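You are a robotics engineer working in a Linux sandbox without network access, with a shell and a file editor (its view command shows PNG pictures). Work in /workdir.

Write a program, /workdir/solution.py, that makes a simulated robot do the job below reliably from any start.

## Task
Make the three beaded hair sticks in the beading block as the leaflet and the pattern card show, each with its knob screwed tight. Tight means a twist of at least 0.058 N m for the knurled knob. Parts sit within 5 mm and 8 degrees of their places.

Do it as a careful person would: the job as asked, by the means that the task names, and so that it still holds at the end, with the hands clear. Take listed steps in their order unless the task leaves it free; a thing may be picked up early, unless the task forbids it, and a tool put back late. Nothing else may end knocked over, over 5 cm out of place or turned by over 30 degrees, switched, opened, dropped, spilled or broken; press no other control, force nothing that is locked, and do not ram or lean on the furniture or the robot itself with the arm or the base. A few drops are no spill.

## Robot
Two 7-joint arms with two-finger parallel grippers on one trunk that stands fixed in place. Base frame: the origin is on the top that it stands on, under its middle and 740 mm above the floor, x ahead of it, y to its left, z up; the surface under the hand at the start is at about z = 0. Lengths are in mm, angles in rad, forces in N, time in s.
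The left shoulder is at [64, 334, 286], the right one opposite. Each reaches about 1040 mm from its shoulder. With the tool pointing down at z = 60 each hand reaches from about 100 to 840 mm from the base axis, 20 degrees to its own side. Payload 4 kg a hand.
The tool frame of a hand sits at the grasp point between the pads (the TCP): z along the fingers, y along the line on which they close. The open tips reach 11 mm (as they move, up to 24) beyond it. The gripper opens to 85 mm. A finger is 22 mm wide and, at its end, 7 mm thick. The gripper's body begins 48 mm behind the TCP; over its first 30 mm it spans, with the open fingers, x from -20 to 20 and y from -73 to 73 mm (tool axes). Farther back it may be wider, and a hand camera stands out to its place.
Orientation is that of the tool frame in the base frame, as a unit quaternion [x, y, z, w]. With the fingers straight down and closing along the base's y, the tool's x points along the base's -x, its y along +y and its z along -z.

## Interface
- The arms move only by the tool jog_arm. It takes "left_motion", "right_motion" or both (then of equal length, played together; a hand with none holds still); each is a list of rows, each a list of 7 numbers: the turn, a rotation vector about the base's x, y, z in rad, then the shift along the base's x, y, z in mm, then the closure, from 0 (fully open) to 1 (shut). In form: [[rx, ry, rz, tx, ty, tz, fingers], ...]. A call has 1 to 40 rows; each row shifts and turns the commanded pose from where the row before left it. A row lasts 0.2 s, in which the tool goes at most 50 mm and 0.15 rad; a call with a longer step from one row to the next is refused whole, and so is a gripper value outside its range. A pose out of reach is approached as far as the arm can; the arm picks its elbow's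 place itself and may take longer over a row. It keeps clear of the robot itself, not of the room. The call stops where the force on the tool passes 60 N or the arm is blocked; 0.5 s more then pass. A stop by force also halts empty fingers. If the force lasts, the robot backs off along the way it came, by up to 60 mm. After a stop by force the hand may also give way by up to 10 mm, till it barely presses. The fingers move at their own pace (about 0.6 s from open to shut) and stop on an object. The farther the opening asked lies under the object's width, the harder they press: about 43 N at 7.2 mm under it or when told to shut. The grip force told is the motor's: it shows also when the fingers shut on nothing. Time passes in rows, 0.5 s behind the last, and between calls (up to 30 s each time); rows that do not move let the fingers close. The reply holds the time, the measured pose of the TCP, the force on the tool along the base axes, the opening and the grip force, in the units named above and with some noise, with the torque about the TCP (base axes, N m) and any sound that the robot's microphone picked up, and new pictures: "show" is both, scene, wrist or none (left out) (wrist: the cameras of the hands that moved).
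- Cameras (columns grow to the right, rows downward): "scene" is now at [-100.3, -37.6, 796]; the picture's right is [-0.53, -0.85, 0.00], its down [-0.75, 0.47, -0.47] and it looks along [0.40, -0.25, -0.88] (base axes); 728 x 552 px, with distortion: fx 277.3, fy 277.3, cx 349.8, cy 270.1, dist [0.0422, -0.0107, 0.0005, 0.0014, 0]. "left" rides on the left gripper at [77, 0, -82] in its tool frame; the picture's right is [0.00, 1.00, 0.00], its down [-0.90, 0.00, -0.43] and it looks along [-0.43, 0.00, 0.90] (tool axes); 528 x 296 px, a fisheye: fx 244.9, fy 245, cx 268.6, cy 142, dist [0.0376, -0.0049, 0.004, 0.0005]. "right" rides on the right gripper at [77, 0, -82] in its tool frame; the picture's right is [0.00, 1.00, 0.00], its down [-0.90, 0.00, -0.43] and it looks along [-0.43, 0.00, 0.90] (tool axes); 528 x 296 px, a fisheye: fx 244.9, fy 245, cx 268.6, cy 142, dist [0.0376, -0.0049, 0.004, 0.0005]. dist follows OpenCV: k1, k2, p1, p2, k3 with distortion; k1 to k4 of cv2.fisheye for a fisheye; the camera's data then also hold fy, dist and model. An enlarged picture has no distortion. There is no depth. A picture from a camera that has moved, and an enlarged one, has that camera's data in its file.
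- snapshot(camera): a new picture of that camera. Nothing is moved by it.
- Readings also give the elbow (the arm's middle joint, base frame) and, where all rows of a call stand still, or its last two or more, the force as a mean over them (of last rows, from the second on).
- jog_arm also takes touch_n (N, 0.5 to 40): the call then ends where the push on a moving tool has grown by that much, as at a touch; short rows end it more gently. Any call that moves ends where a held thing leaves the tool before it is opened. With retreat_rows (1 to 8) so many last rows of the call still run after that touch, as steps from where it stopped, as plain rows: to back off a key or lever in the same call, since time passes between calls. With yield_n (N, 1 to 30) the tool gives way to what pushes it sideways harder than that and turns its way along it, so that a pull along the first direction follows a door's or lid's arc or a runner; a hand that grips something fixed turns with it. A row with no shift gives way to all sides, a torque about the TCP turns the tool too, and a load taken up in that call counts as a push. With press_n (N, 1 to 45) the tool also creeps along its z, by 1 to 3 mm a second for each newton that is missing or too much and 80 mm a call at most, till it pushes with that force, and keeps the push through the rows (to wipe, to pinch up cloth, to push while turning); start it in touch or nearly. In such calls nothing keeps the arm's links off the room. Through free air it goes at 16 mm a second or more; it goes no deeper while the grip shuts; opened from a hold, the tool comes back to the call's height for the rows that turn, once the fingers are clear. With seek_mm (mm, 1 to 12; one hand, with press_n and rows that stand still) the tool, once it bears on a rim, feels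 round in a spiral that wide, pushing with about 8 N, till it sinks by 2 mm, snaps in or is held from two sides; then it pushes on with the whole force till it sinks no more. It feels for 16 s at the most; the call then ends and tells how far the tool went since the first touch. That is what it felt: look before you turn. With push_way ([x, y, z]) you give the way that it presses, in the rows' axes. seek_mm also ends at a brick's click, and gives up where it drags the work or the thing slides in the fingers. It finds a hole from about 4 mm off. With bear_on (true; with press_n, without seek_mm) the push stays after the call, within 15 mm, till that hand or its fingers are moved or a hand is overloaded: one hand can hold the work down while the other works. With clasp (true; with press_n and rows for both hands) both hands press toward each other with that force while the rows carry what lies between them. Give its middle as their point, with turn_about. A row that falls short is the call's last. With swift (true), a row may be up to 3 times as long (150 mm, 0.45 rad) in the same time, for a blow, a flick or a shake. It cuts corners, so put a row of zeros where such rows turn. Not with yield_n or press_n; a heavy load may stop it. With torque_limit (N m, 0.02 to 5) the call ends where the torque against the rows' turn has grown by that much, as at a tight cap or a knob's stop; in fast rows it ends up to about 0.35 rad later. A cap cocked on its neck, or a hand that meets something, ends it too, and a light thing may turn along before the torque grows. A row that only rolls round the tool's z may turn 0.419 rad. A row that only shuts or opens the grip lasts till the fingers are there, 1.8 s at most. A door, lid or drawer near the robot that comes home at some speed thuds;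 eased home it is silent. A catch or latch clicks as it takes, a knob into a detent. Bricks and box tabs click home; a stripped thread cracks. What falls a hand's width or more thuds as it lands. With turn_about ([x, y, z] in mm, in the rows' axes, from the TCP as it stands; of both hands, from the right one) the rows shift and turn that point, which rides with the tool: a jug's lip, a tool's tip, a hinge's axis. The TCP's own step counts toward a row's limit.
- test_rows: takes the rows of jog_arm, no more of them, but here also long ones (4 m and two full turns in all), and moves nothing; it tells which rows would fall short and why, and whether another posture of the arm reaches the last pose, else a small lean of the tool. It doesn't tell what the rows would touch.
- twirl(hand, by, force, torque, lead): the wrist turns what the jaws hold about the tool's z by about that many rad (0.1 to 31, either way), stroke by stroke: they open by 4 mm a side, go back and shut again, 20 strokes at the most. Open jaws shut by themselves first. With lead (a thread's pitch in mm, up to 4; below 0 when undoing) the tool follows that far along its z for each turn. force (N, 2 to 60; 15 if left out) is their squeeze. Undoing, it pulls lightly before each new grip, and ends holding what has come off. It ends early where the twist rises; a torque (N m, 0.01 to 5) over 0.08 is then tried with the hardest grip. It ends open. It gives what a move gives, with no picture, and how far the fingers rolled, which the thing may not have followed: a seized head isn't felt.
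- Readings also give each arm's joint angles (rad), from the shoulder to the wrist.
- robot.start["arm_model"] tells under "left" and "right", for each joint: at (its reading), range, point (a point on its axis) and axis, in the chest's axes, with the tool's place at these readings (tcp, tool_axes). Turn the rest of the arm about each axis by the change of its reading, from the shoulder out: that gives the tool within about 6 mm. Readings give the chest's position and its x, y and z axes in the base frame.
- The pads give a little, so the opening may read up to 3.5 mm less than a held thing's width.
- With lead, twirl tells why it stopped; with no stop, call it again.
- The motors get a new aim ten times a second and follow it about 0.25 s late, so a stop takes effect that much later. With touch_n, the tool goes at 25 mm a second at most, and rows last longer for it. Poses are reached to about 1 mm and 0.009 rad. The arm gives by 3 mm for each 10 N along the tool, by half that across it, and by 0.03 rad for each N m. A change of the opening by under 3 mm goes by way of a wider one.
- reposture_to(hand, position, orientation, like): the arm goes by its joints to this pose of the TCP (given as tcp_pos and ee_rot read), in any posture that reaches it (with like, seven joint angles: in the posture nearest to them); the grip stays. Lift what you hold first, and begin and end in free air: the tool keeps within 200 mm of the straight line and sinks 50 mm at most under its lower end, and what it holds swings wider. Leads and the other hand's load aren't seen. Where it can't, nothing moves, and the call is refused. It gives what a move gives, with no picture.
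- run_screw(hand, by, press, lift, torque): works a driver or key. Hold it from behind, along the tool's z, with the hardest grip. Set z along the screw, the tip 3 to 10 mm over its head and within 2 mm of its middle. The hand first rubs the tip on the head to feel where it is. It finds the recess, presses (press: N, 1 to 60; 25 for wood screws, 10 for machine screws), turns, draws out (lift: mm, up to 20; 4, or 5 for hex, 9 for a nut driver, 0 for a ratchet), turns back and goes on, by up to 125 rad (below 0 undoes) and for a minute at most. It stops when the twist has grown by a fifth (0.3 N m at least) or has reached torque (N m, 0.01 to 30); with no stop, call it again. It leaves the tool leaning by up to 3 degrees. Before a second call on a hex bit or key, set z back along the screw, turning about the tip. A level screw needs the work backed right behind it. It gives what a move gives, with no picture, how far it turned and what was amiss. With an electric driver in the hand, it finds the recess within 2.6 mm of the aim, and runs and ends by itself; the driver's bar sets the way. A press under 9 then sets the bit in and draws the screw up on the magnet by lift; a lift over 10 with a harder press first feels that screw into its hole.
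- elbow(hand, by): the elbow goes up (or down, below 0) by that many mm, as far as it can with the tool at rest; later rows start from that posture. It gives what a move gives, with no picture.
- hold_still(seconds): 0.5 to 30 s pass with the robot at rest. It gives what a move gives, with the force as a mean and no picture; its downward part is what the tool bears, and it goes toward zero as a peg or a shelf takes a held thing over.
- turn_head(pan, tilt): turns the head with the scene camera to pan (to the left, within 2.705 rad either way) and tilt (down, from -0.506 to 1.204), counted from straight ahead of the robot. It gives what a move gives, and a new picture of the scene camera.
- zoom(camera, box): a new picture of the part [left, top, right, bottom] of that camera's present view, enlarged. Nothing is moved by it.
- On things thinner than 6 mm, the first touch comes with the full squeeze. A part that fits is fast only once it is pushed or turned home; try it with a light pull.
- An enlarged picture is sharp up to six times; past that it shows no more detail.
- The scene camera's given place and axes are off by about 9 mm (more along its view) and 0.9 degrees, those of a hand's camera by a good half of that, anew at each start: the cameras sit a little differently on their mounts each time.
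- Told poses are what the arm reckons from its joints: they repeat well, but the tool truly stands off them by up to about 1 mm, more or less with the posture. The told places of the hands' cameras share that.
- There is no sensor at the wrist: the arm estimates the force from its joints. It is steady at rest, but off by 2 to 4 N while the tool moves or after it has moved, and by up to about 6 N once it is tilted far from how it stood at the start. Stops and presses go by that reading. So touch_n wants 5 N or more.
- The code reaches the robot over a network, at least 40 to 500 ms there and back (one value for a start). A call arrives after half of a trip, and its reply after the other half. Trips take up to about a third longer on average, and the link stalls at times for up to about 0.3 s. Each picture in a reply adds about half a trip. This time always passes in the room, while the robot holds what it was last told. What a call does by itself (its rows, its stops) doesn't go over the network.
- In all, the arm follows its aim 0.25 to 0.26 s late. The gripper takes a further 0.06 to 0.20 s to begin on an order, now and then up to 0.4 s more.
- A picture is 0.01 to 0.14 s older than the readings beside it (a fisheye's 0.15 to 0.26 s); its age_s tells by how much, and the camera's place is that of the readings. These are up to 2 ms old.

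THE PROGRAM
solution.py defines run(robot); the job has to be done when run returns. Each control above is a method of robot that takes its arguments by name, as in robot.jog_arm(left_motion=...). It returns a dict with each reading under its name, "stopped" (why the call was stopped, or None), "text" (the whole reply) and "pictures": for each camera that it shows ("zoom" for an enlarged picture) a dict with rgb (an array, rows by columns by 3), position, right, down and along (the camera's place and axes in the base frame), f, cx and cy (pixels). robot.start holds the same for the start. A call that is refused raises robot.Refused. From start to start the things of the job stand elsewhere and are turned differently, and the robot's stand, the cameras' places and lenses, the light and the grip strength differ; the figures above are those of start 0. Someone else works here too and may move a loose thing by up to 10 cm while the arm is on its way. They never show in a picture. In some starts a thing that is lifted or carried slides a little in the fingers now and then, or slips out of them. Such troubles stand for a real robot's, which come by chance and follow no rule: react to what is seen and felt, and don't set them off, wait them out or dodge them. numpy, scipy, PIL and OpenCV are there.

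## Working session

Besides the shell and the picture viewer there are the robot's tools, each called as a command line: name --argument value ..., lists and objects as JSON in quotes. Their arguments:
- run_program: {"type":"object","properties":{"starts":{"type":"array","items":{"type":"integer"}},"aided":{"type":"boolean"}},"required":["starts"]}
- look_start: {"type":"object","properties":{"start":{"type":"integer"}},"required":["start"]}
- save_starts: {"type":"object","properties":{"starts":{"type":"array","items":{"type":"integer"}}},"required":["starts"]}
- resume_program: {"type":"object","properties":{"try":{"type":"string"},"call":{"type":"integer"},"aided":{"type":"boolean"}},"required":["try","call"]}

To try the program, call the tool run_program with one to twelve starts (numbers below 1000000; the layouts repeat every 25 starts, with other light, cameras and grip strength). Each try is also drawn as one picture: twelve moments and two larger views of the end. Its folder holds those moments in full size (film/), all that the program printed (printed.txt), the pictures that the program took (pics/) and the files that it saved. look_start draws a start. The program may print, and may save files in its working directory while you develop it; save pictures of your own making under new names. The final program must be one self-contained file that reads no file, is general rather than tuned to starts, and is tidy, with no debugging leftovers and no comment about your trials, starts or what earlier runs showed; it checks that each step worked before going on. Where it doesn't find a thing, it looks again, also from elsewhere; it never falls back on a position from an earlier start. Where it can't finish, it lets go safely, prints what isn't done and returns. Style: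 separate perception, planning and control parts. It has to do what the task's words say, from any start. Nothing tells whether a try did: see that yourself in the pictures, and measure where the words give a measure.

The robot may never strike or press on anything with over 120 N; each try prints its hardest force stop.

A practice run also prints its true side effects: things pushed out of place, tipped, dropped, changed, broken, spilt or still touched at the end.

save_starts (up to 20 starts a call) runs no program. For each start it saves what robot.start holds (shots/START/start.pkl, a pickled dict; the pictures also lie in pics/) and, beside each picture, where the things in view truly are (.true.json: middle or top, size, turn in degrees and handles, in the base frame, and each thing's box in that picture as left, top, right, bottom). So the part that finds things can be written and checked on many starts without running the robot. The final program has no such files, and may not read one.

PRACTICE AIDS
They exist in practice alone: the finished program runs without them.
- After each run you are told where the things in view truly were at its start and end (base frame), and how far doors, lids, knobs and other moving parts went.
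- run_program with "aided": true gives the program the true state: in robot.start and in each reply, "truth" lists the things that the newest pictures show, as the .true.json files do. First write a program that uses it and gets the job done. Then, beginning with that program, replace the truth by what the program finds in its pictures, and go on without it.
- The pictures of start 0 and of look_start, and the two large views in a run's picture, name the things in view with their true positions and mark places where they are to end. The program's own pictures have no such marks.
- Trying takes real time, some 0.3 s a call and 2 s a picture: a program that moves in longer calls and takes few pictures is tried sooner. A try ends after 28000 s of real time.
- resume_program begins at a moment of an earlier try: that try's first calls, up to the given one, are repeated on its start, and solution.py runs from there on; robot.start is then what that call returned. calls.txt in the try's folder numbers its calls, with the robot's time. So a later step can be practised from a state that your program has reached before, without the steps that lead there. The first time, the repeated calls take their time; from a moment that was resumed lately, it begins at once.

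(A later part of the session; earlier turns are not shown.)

```bash
cd /workdir; cat dev/src/20_planning.py dev/src/21_moves.py
```

```text
# ======================================================================================
# Planning
# ======================================================================================

class Arm:
    """The kinematics of an arm whose joints roll and bend in turn."""
    SWIVELS = np.arange(-1.2, 1.21, 0.2)[:, None]

    def __init__(self, start, side):
        model = start["arm_model"][side]
        points = start["chest position"] + np.array([*model["point"], model["tcp"]]) @ start["chest axes"]
        self.shoulder = at_height(points[0], points[1, 2])
        self.lengths = norm(np.diff(points[1::2], axis=0), axis=1)
        roll = np.sign(model["axis"][0][2])
        self.signs = np.array([roll, 1, -roll, 1, -roll, 1, -roll])
        self.range = np.array(model["range"])

    def place(self, joints):
        """The elbows, wrists and tool poses for rows of joint angles."""
        angles = np.atleast_2d(joints) * self.signs
        upper = Rotation.from_euler("ZY", angles[:, :2])
        fore = upper * Rotation.from_euler("ZY", angles[:, 2:4])
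        tool = fore * Rotation.from_euler("ZYZ", angles[:, 4:] + (0, 0, math.pi))
        elbows = self.shoulder + upper.apply(self.lengths[0] * UP)
        wrists = elbows + fore.apply(self.lengths[1] * UP)
        poses = np.tile(np.eye(4), (len(angles), 1, 1))
        poses[:, :3, :3], poses[:, :3, 3] = tool.as_matrix(), wrists + tool.apply(self.lengths[2] * UP)
        return elbows, wrists, poses

    def postures(self, poses):
        """Joint angles along a row of poses, for each swivel of the elbow and both ways of the wrist."""
        upper, fore, hand = self.lengths
        poses = np.repeat(poses, len(self.SWIVELS), axis=0)
        swivels = np.resize(self.SWIVELS, (len(poses), 1))
        reach = poses[:, :3, 3] - hand * poses[:, :3, 2] - self.shoulder
        span, ahead = norm(reach, axis=1, keepdims=True), unit(reach)
        side = unit(np.cross(UP, ahead))
        along = np.minimum((upper ** 2 + span ** 2 - fore ** 2) / (2 * span), upper)
        out = np.cos(swivels) * np.cross(ahead, side) + np.sin(swivels) * side
        elbows = along * ahead + np.sqrt(upper ** 2 - along ** 2) * out
        way = np.where(np.sum(elbows[:, :2] * ahead[:, :2], axis=1) < 0, -1, 1)
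        first = np.column_stack([np.arctan2(way * elbows[:, 1], way * elbows[:, 0]),
                                 way * np.arccos(unit(elbows)[:, 2])])
        turned = Rotation.from_euler("ZY", first)
        x, y, z = turned.inv().apply(reach - elbows).T
        second = np.column_stack([np.arctan2(y, x), np.arctan2(np.hypot(x, y), z)])
        rest = (turned * Rotation.from_euler("ZY", second)).inv().as_matrix() @ poses[:, :3, :3]
        third = np.column_stack([np.arctan2(rest[:, 1, 2], rest[:, 0, 2]), np.arccos(np.clip(rest[:, 2, 2], -1, 1)),
                                 np.arctan2(-rest[:, 2, 1], rest[:, 2, 0])])
        both = [np.hstack([first, second, wrist]) for wrist in (third, third * (1, -1, 1) + (math.pi, 0, math.pi))]
        rows = wrap(np.stack(both, 1) * self.signs).reshape(-1, len(self.SWIVELS), 2, 7)
        for before, row in zip(rows, rows[1:]):
            swapped = np.abs(wrap(row[:, 0, 4] - before[:, 0, 4])) > math.pi / 2
            row[swapped] = row[swapped, ::-1]
        return rows.reshape(len(rows), -1, 7).swapaxes(0, 1)

    def slack(self, joints):
        """How far each joint is from the nearer end of its range."""
        return np.minimum(joints - self.range[:, 0], self.range[:, 1] - joints)

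    def column(self):
        return Box.rod(at_height(self.shoulder, 0), self.shoulder, 52)

    def links(self, joints):
        elbows, wrists, _ = self.place(joints)
        return [Box.rod(self.shoulder, elbows[0], 58), Box.rod(elbows[0], wrists[0], 50)]


HEAD_STAND = [Box.rod((0, 0, 0), (0, 0, 30), 52), Box.rod((0, 0, 0), (0, 0, 800), 28),
              Box.spanning(np.eye(4), (-110, -35, 55), (85, 35, 135), pad=6),
              Box.rod((-90, -35, 800), (20, 0, 800), 85)]


def finger_reach(opening):
    """How far the fingertips stand beyond the TCP."""
    link = 57.15
    return 24.3 - link + math.sqrt(link ** 2 - (opening / 2 - 5.5) ** 2)


def hand_boxes(tool, opening):
    """The pads, then the fingers' links, the cameras and the body up to the wrist."""
    inner, tip, wide = opening / 2, finger_reach(opening), 59 + opening / 7
    pads = [Box.spanning(tool, (-11, side * inner, low), (11, side * (inner + thick), high))
            for side in (-1, 1) for thick, low, high in ((8, tip - 14, tip), (14, tip - 38, tip - 14))]
    spans = [((-12, -inner - 31, tip - 60), (12, inner + 31, tip - 40)), ((-18, -wide, -93), (18, wide, -40)),
             ((40, -18, -103), (95, 18, -64)), ((30, -44, -168), (76, 44, -122))]
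    return (pads + [Box.spanning(tool, low, high, pad=3) for low, high in spans]
            + [Box.rod(*carry(tool, [(0, 0, -112), (0, 0, -310)]), 44)])


@functools.lru_cache(maxsize=None)
def hand_balls(opening):
    return np.vstack([box.balls(15 if box.pad else 7) for box in hand_boxes(np.eye(4), opening)])


AMPLE = 40.0


def least_gap(centres, radii, solids):
    """The least gap between balls and solids, counted up to AMPLE."""
    centres, radii = centres.reshape(-1, 3), np.broadcast_to(radii, centres.shape[:-1]).ravel()
    reach = radii[:, None] + AMPLE
    low, high = (centres - reach).min(0), (centres + reach).max(0)
    return min([AMPLE] + [np.min(solid.distance(centres) - radii) for solid in solids
                          if (solid.high > low).all() and (solid.low < high).all()])


def cheapest_first(options, work_out):
    """The plans for the options, by their whole cost.  Each option comes with a cost of its own."""
    queue = [(cost, k, option, None) for k, (cost, option) in enumerate(options)]
    heapq.heapify(queue)
    while queue:
        cost, k, option, plan = heapq.heappop(queue)
        if plan is not None:
            yield plan
        elif (plan := work_out(*option)) is not None:
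            plan.cost += cost
            heapq.heappush(queue, (plan.cost, k, option, plan))


def seconds(start, end):
    """About how long the joints take from one posture to another."""
    change = np.abs(end - start)
    return 3 * change.max(-1) + 0.3 * change.sum(-1)


@dataclass
class Plan:
    """Tool poses to pass on straight lines, and the arm's posture at each of them."""
    way: list
    joints: np.ndarray
    opening: float
    cost: float
    held: np.ndarray = None


class Planner:
    """Finds postures and routes for one arm.  The fingers may come nearer to `floors` than to `solids`."""
    LEAST_GAP, FAIR_GAP, TRAVEL_GAP = 1.5, 8.0, 15.0

    def __init__(self, arm, joints, solids, floors):
        self.arm, self.joints, self.solids, self.floors = arm, joints, solids, floors

    def hand_gap(self, poses, opening, load=None, floors_only=False):
        poses, balls = np.reshape(poses, (-1, 4, 4)), hand_balls(round(opening))
        if load is not None:
            balls = np.vstack([balls, load.balls(10)])
        centres = balls[:, :3] @ poses[:, :3, :3].swapaxes(1, 2) + poses[:, None, :3, 3]
        gap = least_gap(centres, balls[:, 3], self.floors) + self.FAIR_GAP - self.LEAST_GAP
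        return gap if floors_only else min(gap, least_gap(centres, balls[:, 3], self.solids))

    def arm_gap(self, joints):
        """The gap of the links to the solids, and of the hand to its own upper arm."""
        elbows, wrists, poses = self.arm.place(joints)
        shoulder, parts = self.arm.shoulder, np.linspace(0, 1, 9)[:, None, None]
        links = np.concatenate([shoulder + (0.4 + 0.6 * parts) * (elbows - shoulder),
                                elbows + parts * (wrists - elbows)])
        radii = np.repeat([52, 44], 9)[:, None]
        balls = hand_balls(40)[::5]
        hand = balls[:, :3] @ poses[:, :3, :3].swapaxes(1, 2) + poses[:, None, :3, 3] - shoulder
        upper = unit(elbows - shoulder)[:, None]
        nearest = np.clip(np.sum(hand * upper, axis=2, keepdims=True), 0, self.arm.lengths[0]) * upper
        folded = np.min(norm(hand - nearest, axis=2) - balls[:, 3]) - 56
        return min(folded, least_gap(links, radii, self.solids + self.floors))

    def tightness(self, gap):
        return 0.15 * max(self.FAIR_GAP - gap, 0) ** 2 + 0.01 * (AMPLE - gap)

    def plan(self, way, opening, held=None):
        """The best postures for a way, or None if the hand or the arm cannot go it."""
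        poses, marks = [way[0]], [0]
        for start, end in zip(way, way[1:]):
            poses += between(start, end, 25, 0.2)
            marks.append(len(poses) - 1)
        rows = self.arm.postures(np.array(poses))
        slack = self.arm.slack(rows).min(1)
        jumps = np.abs(np.diff(rows[:, :, 4:], axis=1)).max((1, 2), initial=0)
        usable = np.nonzero((slack.min(1) > 0.025) & (slack[:, 3] > 0.2 * (rows[:, :, 3].min(1) < 1))
                            & (jumps < 0.6))[0]
        if not len(usable) or (gap := self.hand_gap(poses, opening)) < self.LEAST_GAP:
            return None
        costs = (0.25 * seconds(self.joints, rows[:, 0]) + 2.5 * np.repeat(self.arm.SWIVELS ** 2, 2)
                 + 10 * np.maximum(0.15 - slack, 0).sum(1) + 3 * jumps
                 + 5 * np.maximum(0.3 - np.abs(rows[:, :, 5]).min(1), 0)
                 + 2 * np.maximum(np.abs(rows[:, :, 6]).max(1) - 2, 0))

        def with_arm(joints):
            arm_gap = self.arm_gap(joints)
            cost = self.tightness(gap) + self.tightness(arm_gap / 3)
            return Plan(way, joints[marks], opening, cost, held) if arm_gap > 6 else None

        return next(cheapest_first([(costs[k], (rows[k],)) for k in usable], with_arm), None)

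    def is_straight_on(self, start, end, joints, opening, load):
        """Whether a pose with these joint angles is near enough to go there on a straight line."""
        change = np.abs(joints - self.joints)
        if change[:6].max() > 0.5 or change[6] > 1.1:
            return False
        needed = min(self.FAIR_GAP, self.hand_gap([start, end], opening, load) - 1)
        return self.hand_gap(between(start, end, 15, 0.12), opening, load) >= needed

    def route(self, goal, opening, load):
        """Postures to pass, each reached from the last by turning all joints evenly."""
        def gap_at(joints):
            return min(self.hand_gap(self.arm.place(joints)[2], opening, load), self.arm_gap(joints))

        def is_clear(start, end):
            joints = np.linspace(start, end, math.ceil(np.abs(end - start).max() / 0.04) + 2)
            places = self.arm.place(joints)[2][:, :3, 3]
            if (Box.rod(places[0], places[-1] + 1e-6, 160).distance(places).max() > 0
                    or places[:, 2].min() < places[[0, -1], 2].min() - 35):
                return False
            ends = [gap_at(joints[k]) - 3 for k in (0, -1)]
            if min(ends) >= self.TRAVEL_GAP:
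                return gap_at(joints) >= self.TRAVEL_GAP
            first, middle, last = np.array_split(joints, 3)
            return all(gap_at(part) >= min(self.TRAVEL_GAP, needed)
                       for part, needed in ((first, ends[0]), (middle, np.mean(ends) + 3), (last, ends[1]))
                       if len(part))

        if is_clear(self.joints, goal):
            return [goal]
        nodes = [self.joints, goal, *(joints for joints in self.waypoints(goal) if gap_at(joints) > 25)]
        queue, done = [(0.0, 0.0, [0])], set()
        while queue:
            _, spent, path = heapq.heappop(queue)
            if path[-1] in done or (len(path) > 1 and not is_clear(nodes[path[-2]], nodes[path[-1]])):
                continue
            if path[-1] == 1:
                return [nodes[k] for k in path[1:]]
            done.add(path[-1])
            for k in set(range(len(nodes))) - done if len(path) < 5 else {1}:
                total = spent + 2 + seconds(nodes[path[-1]], nodes[k])
                heapq.heappush(queue, (total + (k != 1) * (2 + seconds(nodes[k], goal)), total, path + [k]))
        return None

    def waypoints(self, goal):
        """Postures above both ends of a route, and raised ones along it."""
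        found = []
        for joints in (self.joints, goal):
            pose = self.arm.place(joints)[2][0]
            for higher in (*(moved(pose, rise * UP) for rise in (70, 150, 260)), backed(pose, 100)):
                postures = self.arm.postures(higher[None])[:, 0]
                found.append(postures[np.argmin(seconds(joints, postures))])
        chance = np.random.default_rng(0)
        for part in np.linspace(0, 1, 28):
            raised = chance.normal((0, -0.3, 0, -0.15, 0, 0, 0), (0.25, 0.2, 0.1, 0.25, 0.3, 0.3, 0.3))
            found.append(self.joints + part * (goal - self.joints) + raised)
        return [joints for joints in found if self.arm.slack(joints).min() > 0.1]


# ---- The ways of the hands -----------------------------------------------------------

HOVER, NEAR = 170.0, 55.0
ALL_ROUND = np.radians(np.arange(0, 360, 15))


def approach(pose):
    return [backed(pose, HOVER), backed(pose, NEAR), pose]


def plans_to(planner, poses, opening):
    """Plans for any one of the poses."""
    return cheapest_first([(0.0, ([pose], opening)) for pose in poses], planner.plan)


def lean_cost(lean):
    return 0.0 if lean == 0 else 6 + 4 * abs(lean)


def look_plans(planner, place, opening):
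    """Plans for a look down at a place, by choice from where the hand can go on to it."""
    def work_out(facing, lean):
        pose = tool_pose(place + 30 * UP, facing, lean)
        way = approach(pose)
        eye = carry(way[0], (77, 0, -82))
        if not in_plain_sight(eye, place, planner.solids):
            return None
        plan = planner.plan(way, opening)
        if plan is None and (plan := planner.plan(way[:1], opening)):
            plan.cost += 12
        return plan

    return cheapest_first([(lean_cost(lean), (facing, lean)) for facing in ALL_ROUND[::2]
                           for lean in np.radians([0, 20, -20, 40, -35])], work_out)


def is_upright(pose):
    return tilt_of(pose) < 0.12


def standing_lean(shape, held):
    """The tool's lean at which a held part stands upright, or None if no fit lean does that."""
    for x, y, z in [held[:3, 2]] + [-held[:3, 2]] * (not shape.has_top):
        lean = math.atan2(x, -z)
        if abs(y) < 0.2 and deg(-36) < lean < deg(72):
            return lean
    return None


def grasp_plans(planner, fit):
    """Plans to take a part.  The best hold it straight; the next best let it be stood up."""
    shape, pose = fit.shape, fit.pose
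    grip_point = carry(pose, (0, 0, -3 * shape.has_top))
    if is_upright(pose):
        flats = azimuth(pose[:3, 0]) + math.pi / 2 + shape.pitch * np.arange(shape.sides)
        sides = [(facing, shape.width) for facing in (ALL_ROUND if shape.is_round else flats)]
    else:
        across = shape.width if shape is CUBE else 2 * shape.radius
        widths = [across, shape.height, across, shape.height]
        sides = [(azimuth(pose[:3, 2]) + k * math.pi / 2, width) for k, width in enumerate(widths)
                 if k % 2 == 0 or tilt_of(pose) > 1.4]

    def purpose_cost(facing, lean):
        final = standing_lean(shape, inverse(tool_pose(grip_point, facing, lean)) @ pose)
        if final is None:
            return 25 + lean_cost(lean)
        return lean_cost(lean) if is_upright(pose) else 2 * abs(lean) + 8 * max(-final, 0.3 * final)

    def work_out(facing, lean, width):
        tool = tool_pose(grip_point, facing, lean)

        def gripping(offset, depth):
            return tool @ frame((-offset, 0, depth - finger_reach(width)))

        grips = []
        for offset in (0, 3.5, -3.5, 7, -7) if lean == 0 else -np.sign(lean) * np.array([3.5, 6, 8]):
            depths = itertools.dropwhile(
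                lambda depth: planner.hand_gap(gripping(offset, depth), width, floors_only=True) < planner.FAIR_GAP,
                np.arange(5, -0.1, -0.5))
            grips += [(0.25 * abs(offset) + 0.4 * (5 - depth) + 0.25 * (12 - play), gripping(offset, depth), width + play)
                      for depth in list(depths)[:5:4] for play in (12, 7)]
        grips = [(cost + planner.tightness(gap), cost, grip, opening) for cost, grip, opening in grips
                 if (gap := planner.hand_gap(grip, opening)) >= planner.LEAST_GAP]
        for _, cost, grip, opening in sorted(grips, key=lambda entry: entry[0])[:2]:
            if plan := planner.plan(approach(grip), opening, inverse(grip) @ pose):
                plan.cost += cost
                return plan
        return None

    leans = np.radians([0, 12, -12, 25, -25, 36, -35, 48, 58, 68])
    return cheapest_first([(purpose_cost(facing, lean), (facing, lean, width))
                           for facing, width in sides for lean in leans], work_out)


def free_spot(bench, planner, near):
    """A bare place on the table beside the block, where the right hand can work straight down."""
    spots = grid(bench.block, (0, 420), (-190, 110), 10).reshape(-1, 3) + 10 * UP
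    gaps = np.min([solid.distance(spots) for solid in planner.solids + planner.floors[1:]], axis=0)
    reach = norm((spots - planner.arm.shoulder)[:, :2], axis=1)
    score = np.minimum(gaps, 75) - 0.5 * np.abs(np.clip(reach, 350, 580) - reach) - 0.02 * norm(spots - near, axis=1)
    return at_height(spots[np.argmax(score)], 0)


def laying_plans(planner, spot, shape, held, lean, opening):
    """Plans to put a held part down at a spot, with the tool at the given lean."""
    def work_out(facing):
        tool = tool_pose(spot, facing, lean)
        axis = abs((tool @ held)[2, 2])
        height = shape.height / 2 * axis + shape.width / 2 * math.sqrt(max(1 - axis ** 2, 0))
        tool = moved(tool, spot + (height + 0.5) * UP - carry(tool, held[:3, 3]))
        for rise in np.arange(0, 12, 0.5):
            raised = moved(tool, rise * UP)
            if planner.hand_gap(raised, shape.width, floors_only=True) >= planner.FAIR_GAP - 0.5:
                return planner.plan([moved(raised, up * UP) for up in (110, 15, 0)], opening, held)
        return None

    return cheapest_first([(0.0, (facing,)) for facing in ALL_ROUND[::2]], work_out)


CLEARANCE = 27.0


def over_pin(shape, held, facing, tip, rise):
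    """The tool pose that has a held part upright, with its underside `rise` above a pin's tip."""
    tool = tool_pose(tip, facing, standing_lean(shape, held))
    return moved(tool, tip + (rise + shape.height / 2) * UP - carry(tool, held[:3, 3]))


def threading_plans(planner, bench, stack, shape, held, opening):
    """Plans to bring a held part down a pin.  Faceted beads are turned as the leaflet shows them."""
    row = azimuth(bench.block[:3, 0])
    facings = ALL_ROUND if shape.is_round else row + (shape is CUBE) * math.pi / 4 + shape.pitch * np.arange(shape.sides)

    def work_out(facing, depth):
        plan = planner.plan([over_pin(shape, held, facing, stack.tip, rise)
                             for rise in (CLEARANCE + 35, CLEARANCE, -depth)], opening, held)
        if plan and shape is KNOB:
            plan.cost += 2 * abs(plan.joints[-1, 6] - 1.0)
        return plan

    depths = [THREAD_RUN + 3] if shape is KNOB else np.arange(stack.bare + 4, 12, -8)
    return cheapest_first([(3.0 * k, (facing, depth)) for facing in facings for k, depth in enumerate(depths)], work_out)


def stick_grasp_plans(planner, stick, can_stand):
    """Plans to take a lying stick by its collar, in a grip that `can_stand` accepts."""
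    opening, width = 28.0, 2 * COLLAR

    def work_out(roll, lean):
        tool = moved(tool_pose(stick[:3, 3], azimuth(stick[:3, 2]), lean), turn=roll * stick[:3, 2])
        for depth in np.arange(8, -0.1, -1):
            grip = tool @ frame((7, 0, depth - finger_reach(width)))
            if planner.hand_gap(grip, opening, floors_only=True) >= planner.FAIR_GAP + 0.5:
                plan = planner.plan(approach(grip), opening, inverse(grip) @ stick)
                return plan if plan and can_stand(plan.held) else None
        return None

    return cheapest_first([(3 * abs(roll) + 3 * abs(lean + 0.15), (roll, lean))
                           for roll in np.radians([0, 12, -12, 22, -22, 32, -32])
                           for lean in np.radians([0, -10, -18, 12])], work_out)


def over_hole(held, facing, hole, rise):
    """The tool pose that has a held stick upright, with its point `rise` above a hole."""
    fingers = np.cross(held[:3, 2], np.cross(UP, held[:3, 2]))
    return frame(hole + (rise - POINT) * UP, heading(facing)) @ inverse(frame(held[:3, 3], fingers, held[:3, 2]))


def standing_plans(planner, hole, held):
    """Plans to put a held stick into a hole and to draw the open hand away."""
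    def work_out(facing):
        way = [over_hole(held, facing, hole, rise) for rise in (60, 18, -HOLE_DEPTH - 2)]
        return planner.plan(way + [moved(backed(way[-1], 50), 10 * UP)], 28.0, held)

    return cheapest_first([(0.0, (facing,)) for facing in np.radians(np.arange(0, 360, 7.5))], work_out)


def turning_space(stack):
    """The boxes that the right hand sweeps as it turns a stick's knob."""
    return [box for facing in ALL_ROUND for box in hand_boxes(tool_pose(stack.tip + 20 * UP, facing), 20)[4:]]


def holding_plans(planner, stack):
    """Plans to hold a standing stick by its shaft, from the side and with the camera below."""
    def work_out(facing, lean):
        grip = backed(tool_pose(stack.hole + 30 * UP, facing, lean), 8)
        return planner.plan([backed(grip, 70), grip], 22.0)

    return cheapest_first([(4 * abs(lean + deg(48)), (facing, lean)) for facing in np.radians(np.arange(0, 360, 7.5))
                           for lean in np.radians(np.arange(-60, -39, 3))], work_out)
```

```bash
cd /workdir; cat dev/src/30_control.py dev/src/40_survey.py
```

```text
# ======================================================================================
# Control
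# ======================================================================================

class Blocked(Trouble):
    """The robot will not go a planned way."""


class Hand:
    """One arm with its gripper and its camera."""
    WIDEST = 85.0

    def __init__(self, robot, side):
        self.robot, self.side = robot, side
        self.arm = Arm(robot.start, side)
        self.closure = 0.0
        self.load = None
        self._read(robot.start)
        self.aim = self.pose
        self.seat = np.eye(4)
        self.lens = robot.start["pictures"][side]
        self.mount = inverse(self.pose) @ Camera(self.lens, self.seat).told

    def _read(self, reply):
        self.pose = np.eye(4)
        self.pose[:3, :3] = Rotation.from_quat(reply[f"{self.side}_ee_rot"]).as_matrix()
        self.pose[:3, 3] = reply[f"{self.side}_tcp_pos"]
        self.joints = np.array(reply[f"{self.side}_joint angles"])
        self.opening = reply[f"{self.side}_opening"]
        self.settled = False
        return reply["stopped"]

    def solids(self):
        """The arm as it stands, for the other one to keep clear of."""
        solids = [self.arm.column(), *self.arm.links(self.joints), *hand_boxes(self.pose, self.opening)]
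        if self.load is not None:
            solids.append(Box(self.pose @ self.load.pose, self.load.half, self.load.pad))
        return solids

    # ---- Moving ----

    def rows_to(self, goals, step, turn=0.14):
        poses = [self.aim]
        for goal in goals:
            poses += between(poses[-1], goal, step, turn)
        return [[*turn, *shift, self.closure] for shift, turn in map(step_between, poses, poses[1:])]

    def jog(self, rows, **options):
        """Play rows, and give the reason if they were stopped."""
        rows = np.array(rows, float)
        stopped = self._read(self.robot.jog_arm(**{f"{self.side}_motion": rows.tolist()}, **options))
        self.closure, passed = rows[-1, 6], [self.aim]
        for row in rows:
            passed.append(moved(passed[-1], row[3:6], row[:3]))
        self.aim = passed[-1]
        shift, turn = step_between(self.aim, self.pose)
        if stopped or norm(shift) > 2.5 or norm(turn) > 0.03:
            self.aim = self.pose
        return stopped

    def glide(self, *goals, step=45.0):
        """Straight through free air."""
        rows = self.rows_to(goals, step)
        for first in range(0, len(rows), 40):
            if stopped := self.jog(rows[first:first + 40]):
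                raise Trouble(f"the {self.side} hand was stopped: {stopped}")
        if norm(self.pose[:3, 3] - goals[-1][:3, 3]) > 5:
            raise Blocked(f"the {self.side} hand fell short")

    def line_up(self, goal):
        """Straight to a pose, and once more by what is still missing."""
        self.glide(goal, step=20)
        missing = goal[:3, 3] - self.pose[:3, 3]
        if norm(missing[:2]) > 0.45:
            self.glide(moved(self.aim, 0.8 * at_height(missing, 0)))

    def feel_to(self, goal, step, force):
        """Straight on until the tool touches something; give how much of the way is left."""
        start = self.aim
        way = goal[:3, 3] - start[:3, 3]
        stopped = self.jog(self.rows_to([goal], max(step, norm(way) / 39)), touch_n=force)
        left = (goal[:3, 3] - self.pose[:3, 3]) @ unit(way)
        if stopped and "row's line" in stopped:
            self.aim = moved(goal, -left * unit(way))
        self.check_load()
        return left

    def can_go(self, way):
        rows = np.array(self.rows_to(way, 1000, 3)).tolist()
        return "short" not in self.robot.test_rows(**{f"{self.side}_motion": rows})["text"]

    def swing(self, route, goal):
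        """By the joints through the postures of a route, the last of which is at `goal`."""
        for joints, pose in zip(route, [*self.arm.place(route)[2][:-1], goal]):
            try:
                stopped = self._read(self.robot.reposture_to(
                    hand=self.side, position=pose[:3, 3].tolist(), like=joints.tolist(),
                    orientation=Rotation.from_matrix(pose[:3, :3]).as_quat().tolist()))
            except self.robot.Refused as refusal:
                raise Blocked(f"the {self.side} arm finds no way: {refusal}") from refusal
            self.aim = self.pose if stopped else pose
            if stopped:
                raise Trouble(f"the {self.side} hand was stopped: {stopped}")

    # ---- Gripping ----

    def closure_for(self, opening):
        return 1 - min(opening, self.WIDEST) / self.WIDEST

    def open_to(self, opening):
        if abs(self.closure_for(opening) - self.closure) * self.WIDEST > 0.5:
            self.jog([[0, 0, 0, 0, 0, 0, self.closure_for(opening)]])
        self.load = None

    def grip(self, least, most):
        """Shut the fingers, and tell whether they stopped on something of that width."""
        self.jog([[0, 0, 0, 0, 0, 0, 1]])
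        return least - 3.5 < self.opening < most + 1.5

    def check_load(self):
        if self.load is not None and self.opening < 3:
            self.load = None
            raise Trouble(f"something slipped out of the {self.side} hand")

    def wait(self):
        self._read(self.robot.hold_still(seconds=0.5))

    # ---- Looking ----

    def _picture(self, control, name, **arguments):
        if not self.settled:
            time.sleep(0.35)
            self.settled = True
        return View(control(camera=self.side, **arguments)["pictures"][name], self.seat)

    def look(self):
        return self._picture(self.robot.snapshot, self.side)

    def enlarge(self, centre, side):
        size = np.array(self.lens["rgb"].shape[1::-1])
        side = int(np.clip(side, size[0] / 6, size[1]))
        corner = np.clip(np.subtract(centre, side / 2), 0, size - side).astype(int)
        return self._picture(self.robot.zoom, "zoom", box=[*corner.tolist(), *(corner + side).tolist()])

    def close_up(self, points, margin):
        """An enlarged view of the points, with a margin in mm around them."""
        camera = Camera(self.lens, self.seat, self.pose @ self.mount)
        points = np.atleast_2d(points)
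        pixels, spare = camera.project(points), margin * np.array([[camera.scale(point)] for point in points])
        low, high = (pixels - spare).min(0), (pixels + spare).max(0)
        return self.enlarge((low + high) / 2, max(high - low))

    def scan(self):
        """The wide view, and its upper middle enlarged in two halves."""
        height, width = self.lens["rgb"].shape[:2]
        return [self.look(), *(self.enlarge((width * part, 0), 0.64 * height) for part in (0.34, 0.66))]

    def pose_in(self, view):
        """The tool's pose at the time of a picture."""
        return view.told @ inverse(self.mount)


class Station:
    """The robot at its bench: it takes either hand along planned ways, clear of all that is known."""

    def __init__(self, robot):
        self.robot = robot
        self.left, self.right = Hand(robot, "left"), Hand(robot, "right")
        self.bench = None
        self.shunned = []

    def planner(self, hand, but=None):
        """A planner for which all is in the way but one thing."""
        bench, other = self.bench, self.left if hand is self.right else self.right
        behind = carry(inverse(bench.block), self.left.arm.shoulder)[1] + 120
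        walls = [Box.spanning(bench.block, (-1500, behind, 0), (1500, 1500, 2000)),
                 Box.spanning(bench.block, (bench.SPAN[0][1] + 10, -1500, 0), (1500, 1500, 2000))]
        solids = [*bench.obstacles(but), *HEAD_STAND, *walls, hand.arm.column(), *other.solids()]
        floors = [bench.table()]
        if bench.mat:
            is_beside = isinstance(but, Part) and bench.mat.inside(but.place) < -but.shape.radius - 1
            (solids if is_beside else floors).append(bench.mat.box)
        return Planner(hand.arm, hand.joints, solids, floors)

    def shun(self, plan):
        """Keep from trying the like of a plan that has just failed."""
        self.shunned.append(plan.way[-1])

    def is_shunned(self, plan):
        steps = (step_between(pose, plan.way[-1]) for pose in self.shunned)
        return any(norm(shift) < 25 and norm(turn) < 0.3 for shift, turn in steps)

    def reach(self, hand, plans, stage=0, but=None):
        """Take a hand to that stage of the first plan which the robot accepts, and give the plan."""
        for plan in itertools.islice(itertools.filterfalse(self.is_shunned, plans), 8):
            try:
                self._enter(hand, plan, stage, but)
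                return plan
            except Blocked:
                hand.check_load()
        raise Blocked(f"the {hand.side} hand has no way to where it is needed")

    def _enter(self, hand, plan, stage, but):
        opening = hand.opening if hand.load else max(hand.opening, plan.opening)
        first = stage
        if not self.planner(hand, but).is_straight_on(hand.aim, plan.way[stage], plan.joints[stage], opening, hand.load):
            route = self.planner(hand).route(plan.joints[0], hand.opening, hand.load)
            if route is None:
                raise Blocked("no route")
            hand.swing(route, plan.way[0])
            first = 1
        if plan.way[first:] and not hand.can_go(plan.way[first:]):
            raise Blocked("out of reach")
        if hand.load is None:
            hand.open_to(plan.opening)
        if first <= stage:
            hand.glide(*plan.way[first:stage + 1])
        hand.check_load()

    def go_to(self, hand, *stations, opening=Hand.WIDEST):
        """Take a hand to one of some stations, each given as for Bench.pose; tell whether it got there."""
        poses = [self.bench.pose(*station) for station in stations]
        try:
            self.reach(hand, plans_to(self.planner(hand), poses, opening))
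        except Blocked:
            return False
        return True


# ======================================================================================
# The job
# ======================================================================================

class Survey:
    """Looks the bench over.  Its stations are tool poses about the block: x, y, z, facing, lean."""
    BOARD_STATIONS = [(370, -90, 340, -90, -20), (190, -90, 340, -90, -20), (10, -90, 340, -90, -20)]
    TABLE_STATIONS = [(20, -150, 330, -90), (370, -150, 330, -90), (370, 20, 330, 90), (20, 20, 330, 90)]
    STICK_STATION = (-130, 10, 330, 0)
    HOLE_STATIONS = {"right": [(10, 0, 200, 90), (0, 0, 130, 90), (20, 0, 150, 0), (10, -10, 130, -80),
                               (20, -30, 200, -80)],
                     "left": [(-60, 10, 190, -55), (-60, 10, 170, 0, 20), (-40, 0, 130, 0, 45), (-30, 10, 150, 55, 10)]}
    SHIFTS = [(0, 0, 0), (60, -30, 20), (-50, -50, 40)]
    REST = {"left": [(-380, 290, 430, 0), (-450, 250, 450, 0)],
            "right": [(90, -150, 200, -90, -35), (120, -150, 240, -90, -30)]}

    def __init__(self, station):
        self.station = station
        self.left, self.right = station.left, station.right

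    @property
    def bench(self):
        return self.station.bench

    def visit(self, hand, stations, shift=(0, 0, 0)):
        """Go to each station that can be reached, and pause there."""
        for station in stations:
            if self.station.go_to(hand, (*np.add(station[:3], shift), *station[3:])):
                yield station

    def rest(self, hand):
        if not self.station.go_to(hand, *self.REST[hand.side], opening=60):
            raise Trouble(f"the {hand.side} hand cannot get out of the way")

    def run(self):
        """Find everything, and read the pattern."""
        self.station.bench = Bench(block_frame(self.find_block()))
        for hand in (self.left, self.right):
            hand.glide(moved(hand.aim, np.clip(380 - hand.aim[2, 3], 0, 80) * UP))
        self.rest(self.left)
        board_views = self.find_boards()
        views = [view for _ in self.visit(self.right, self.TABLE_STATIONS) for view in self.right.scan()]
        holes = self.calibrate(self.right, views[-3])
        self.bench.block = block_frame(holes)
        if len(boards := find_boards(board_views)) == 2:
            self.bench.boards = boards
        if not numbered_from_first([view for view in board_views + views if view.fisheye], holes):
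            holes = holes[::-1]
        self.bench.stacks = [Stack(at_height(hole, BLOCK_SIZE[2]), wanted)
                             for hole, wanted in zip(holes, self.read_card(board_views))]
        self.rest(self.right)
        stick_views = [self.left.look() for _ in self.visit(self.left, [self.STICK_STATION])]
        self.calibrate(self.left)
        self.note_sticks(stick_views + views)
        self.bench.cradle = [stick.cradle() for stick in self.bench.sticks]
        self.note_parts(views)

    def find_block(self):
        robot, ahead = self.station.robot, (400, -100)
        pictures = itertools.chain(
            robot.start["pictures"].values(),
            (robot.turn_head(pan=pan, tilt=tilt)["pictures"]["scene"] for tilt in (1.1, 0.8) for pan in (-0.8, -0.2, 0.4)))
        for picture in pictures:
            if (holes := find_holes(View(picture, np.eye(4)), ahead, 650)) is not None:
                return holes
        raise Trouble("the beading block is not to be seen")

    def find_boards(self):
        views = []
        for shift in self.SHIFTS:
            views += [self.right.look() for _ in self.visit(self.right, self.BOARD_STATIONS[::-1], shift)]
            self.bench.boards = find_boards(views)
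            if len(self.bench.boards) == 2:
                return views
        raise Trouble("the leaflet and the pattern card are not both to be seen")

    def read_card(self, views):
        for shift in [*self.SHIFTS, None]:
            if pattern := find_pattern(views, self.bench.boards):
                return pattern
            if shift:
                views = [view for _ in self.visit(self.right, self.BOARD_STATIONS, shift) for view in self.right.scan()]
        raise Trouble("the pattern card cannot be read")

    def calibrate(self, hand, overview=None):
        """Find how the hand's camera sits, from the block's holes; give the holes."""
        row = np.array([(x, 0, BLOCK_SIZE[2]) for x in (-HOLE_SPACING, 0, HOLE_SPACING)])
        if overview and (holes := find_holes(overview, self.bench.block[:3, 3], 170)) is not None:
            self.bench.block = block_frame(holes)
        holes, views = carry(self.bench.block, row), []
        for shift in self.SHIFTS:
            for _ in self.visit(hand, self.HOLE_STATIONS[hand.side], np.multiply(shift, 0.4)):
                views.append(hand.look())
                if len(views) == 1 and (nearer := find_holes(views[0], holes[1], 150)) is not None:
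                    holes = nearer
            if (found := calibrate(views, holes)) is not None:
                return found
        raise Trouble(f"the {hand.side} camera does not make out the block's holes")

    def note_sticks(self, views):
        bench = self.bench
        bench.sticks = []
        for view in (view for view in views if view.fisheye):
            if len(bench.sticks) >= sum(not stack.standing for stack in bench.stacks):
                break
            solids = [board.box() for board in bench.boards] + [box for stack in bench.stacks for box in stack.solids()]
            bench.sticks += [stick for stick in spot_sticks(view, bench.area(2), solids)
                             if not any(map(stick.is_near, bench.sticks))]

    def hiding_things(self):
        return [*self.bench.tall_things(), *HEAD_STAND, self.left.arm.column(), self.right.arm.column()]

    def note_parts(self, views):
        bench = self.bench
        bench.mat = bench.mat or find_mat([view for view in views if view.fisheye], bench.area(1.5))
        parts = spot_parts(views, bench.area(1.5), self.hiding_things(), bench.mat)
        bench.parts = [part for part in parts if part.votes > 1 or part.is_sure]

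    def note_parts_around(self, views, place, reach):
        area = grid(frame(at_height(place, 0)), (-reach, reach), (-reach, reach), 1.5)
        self.bench.note(part for part in spot_parts(views, area, self.hiding_things(), self.bench.mat)
                        if part.is_sure or part.votes > 1)

    def search(self, round_number):
        """Look the whole table over again, from other places each round."""
        shift = self.SHIFTS[round_number % len(self.SHIFTS)]
        views = [view for _ in self.visit(self.right, self.TABLE_STATIONS, shift) for view in self.right.scan()]
        self.note_sticks(views)
        self.note_parts(views)
```

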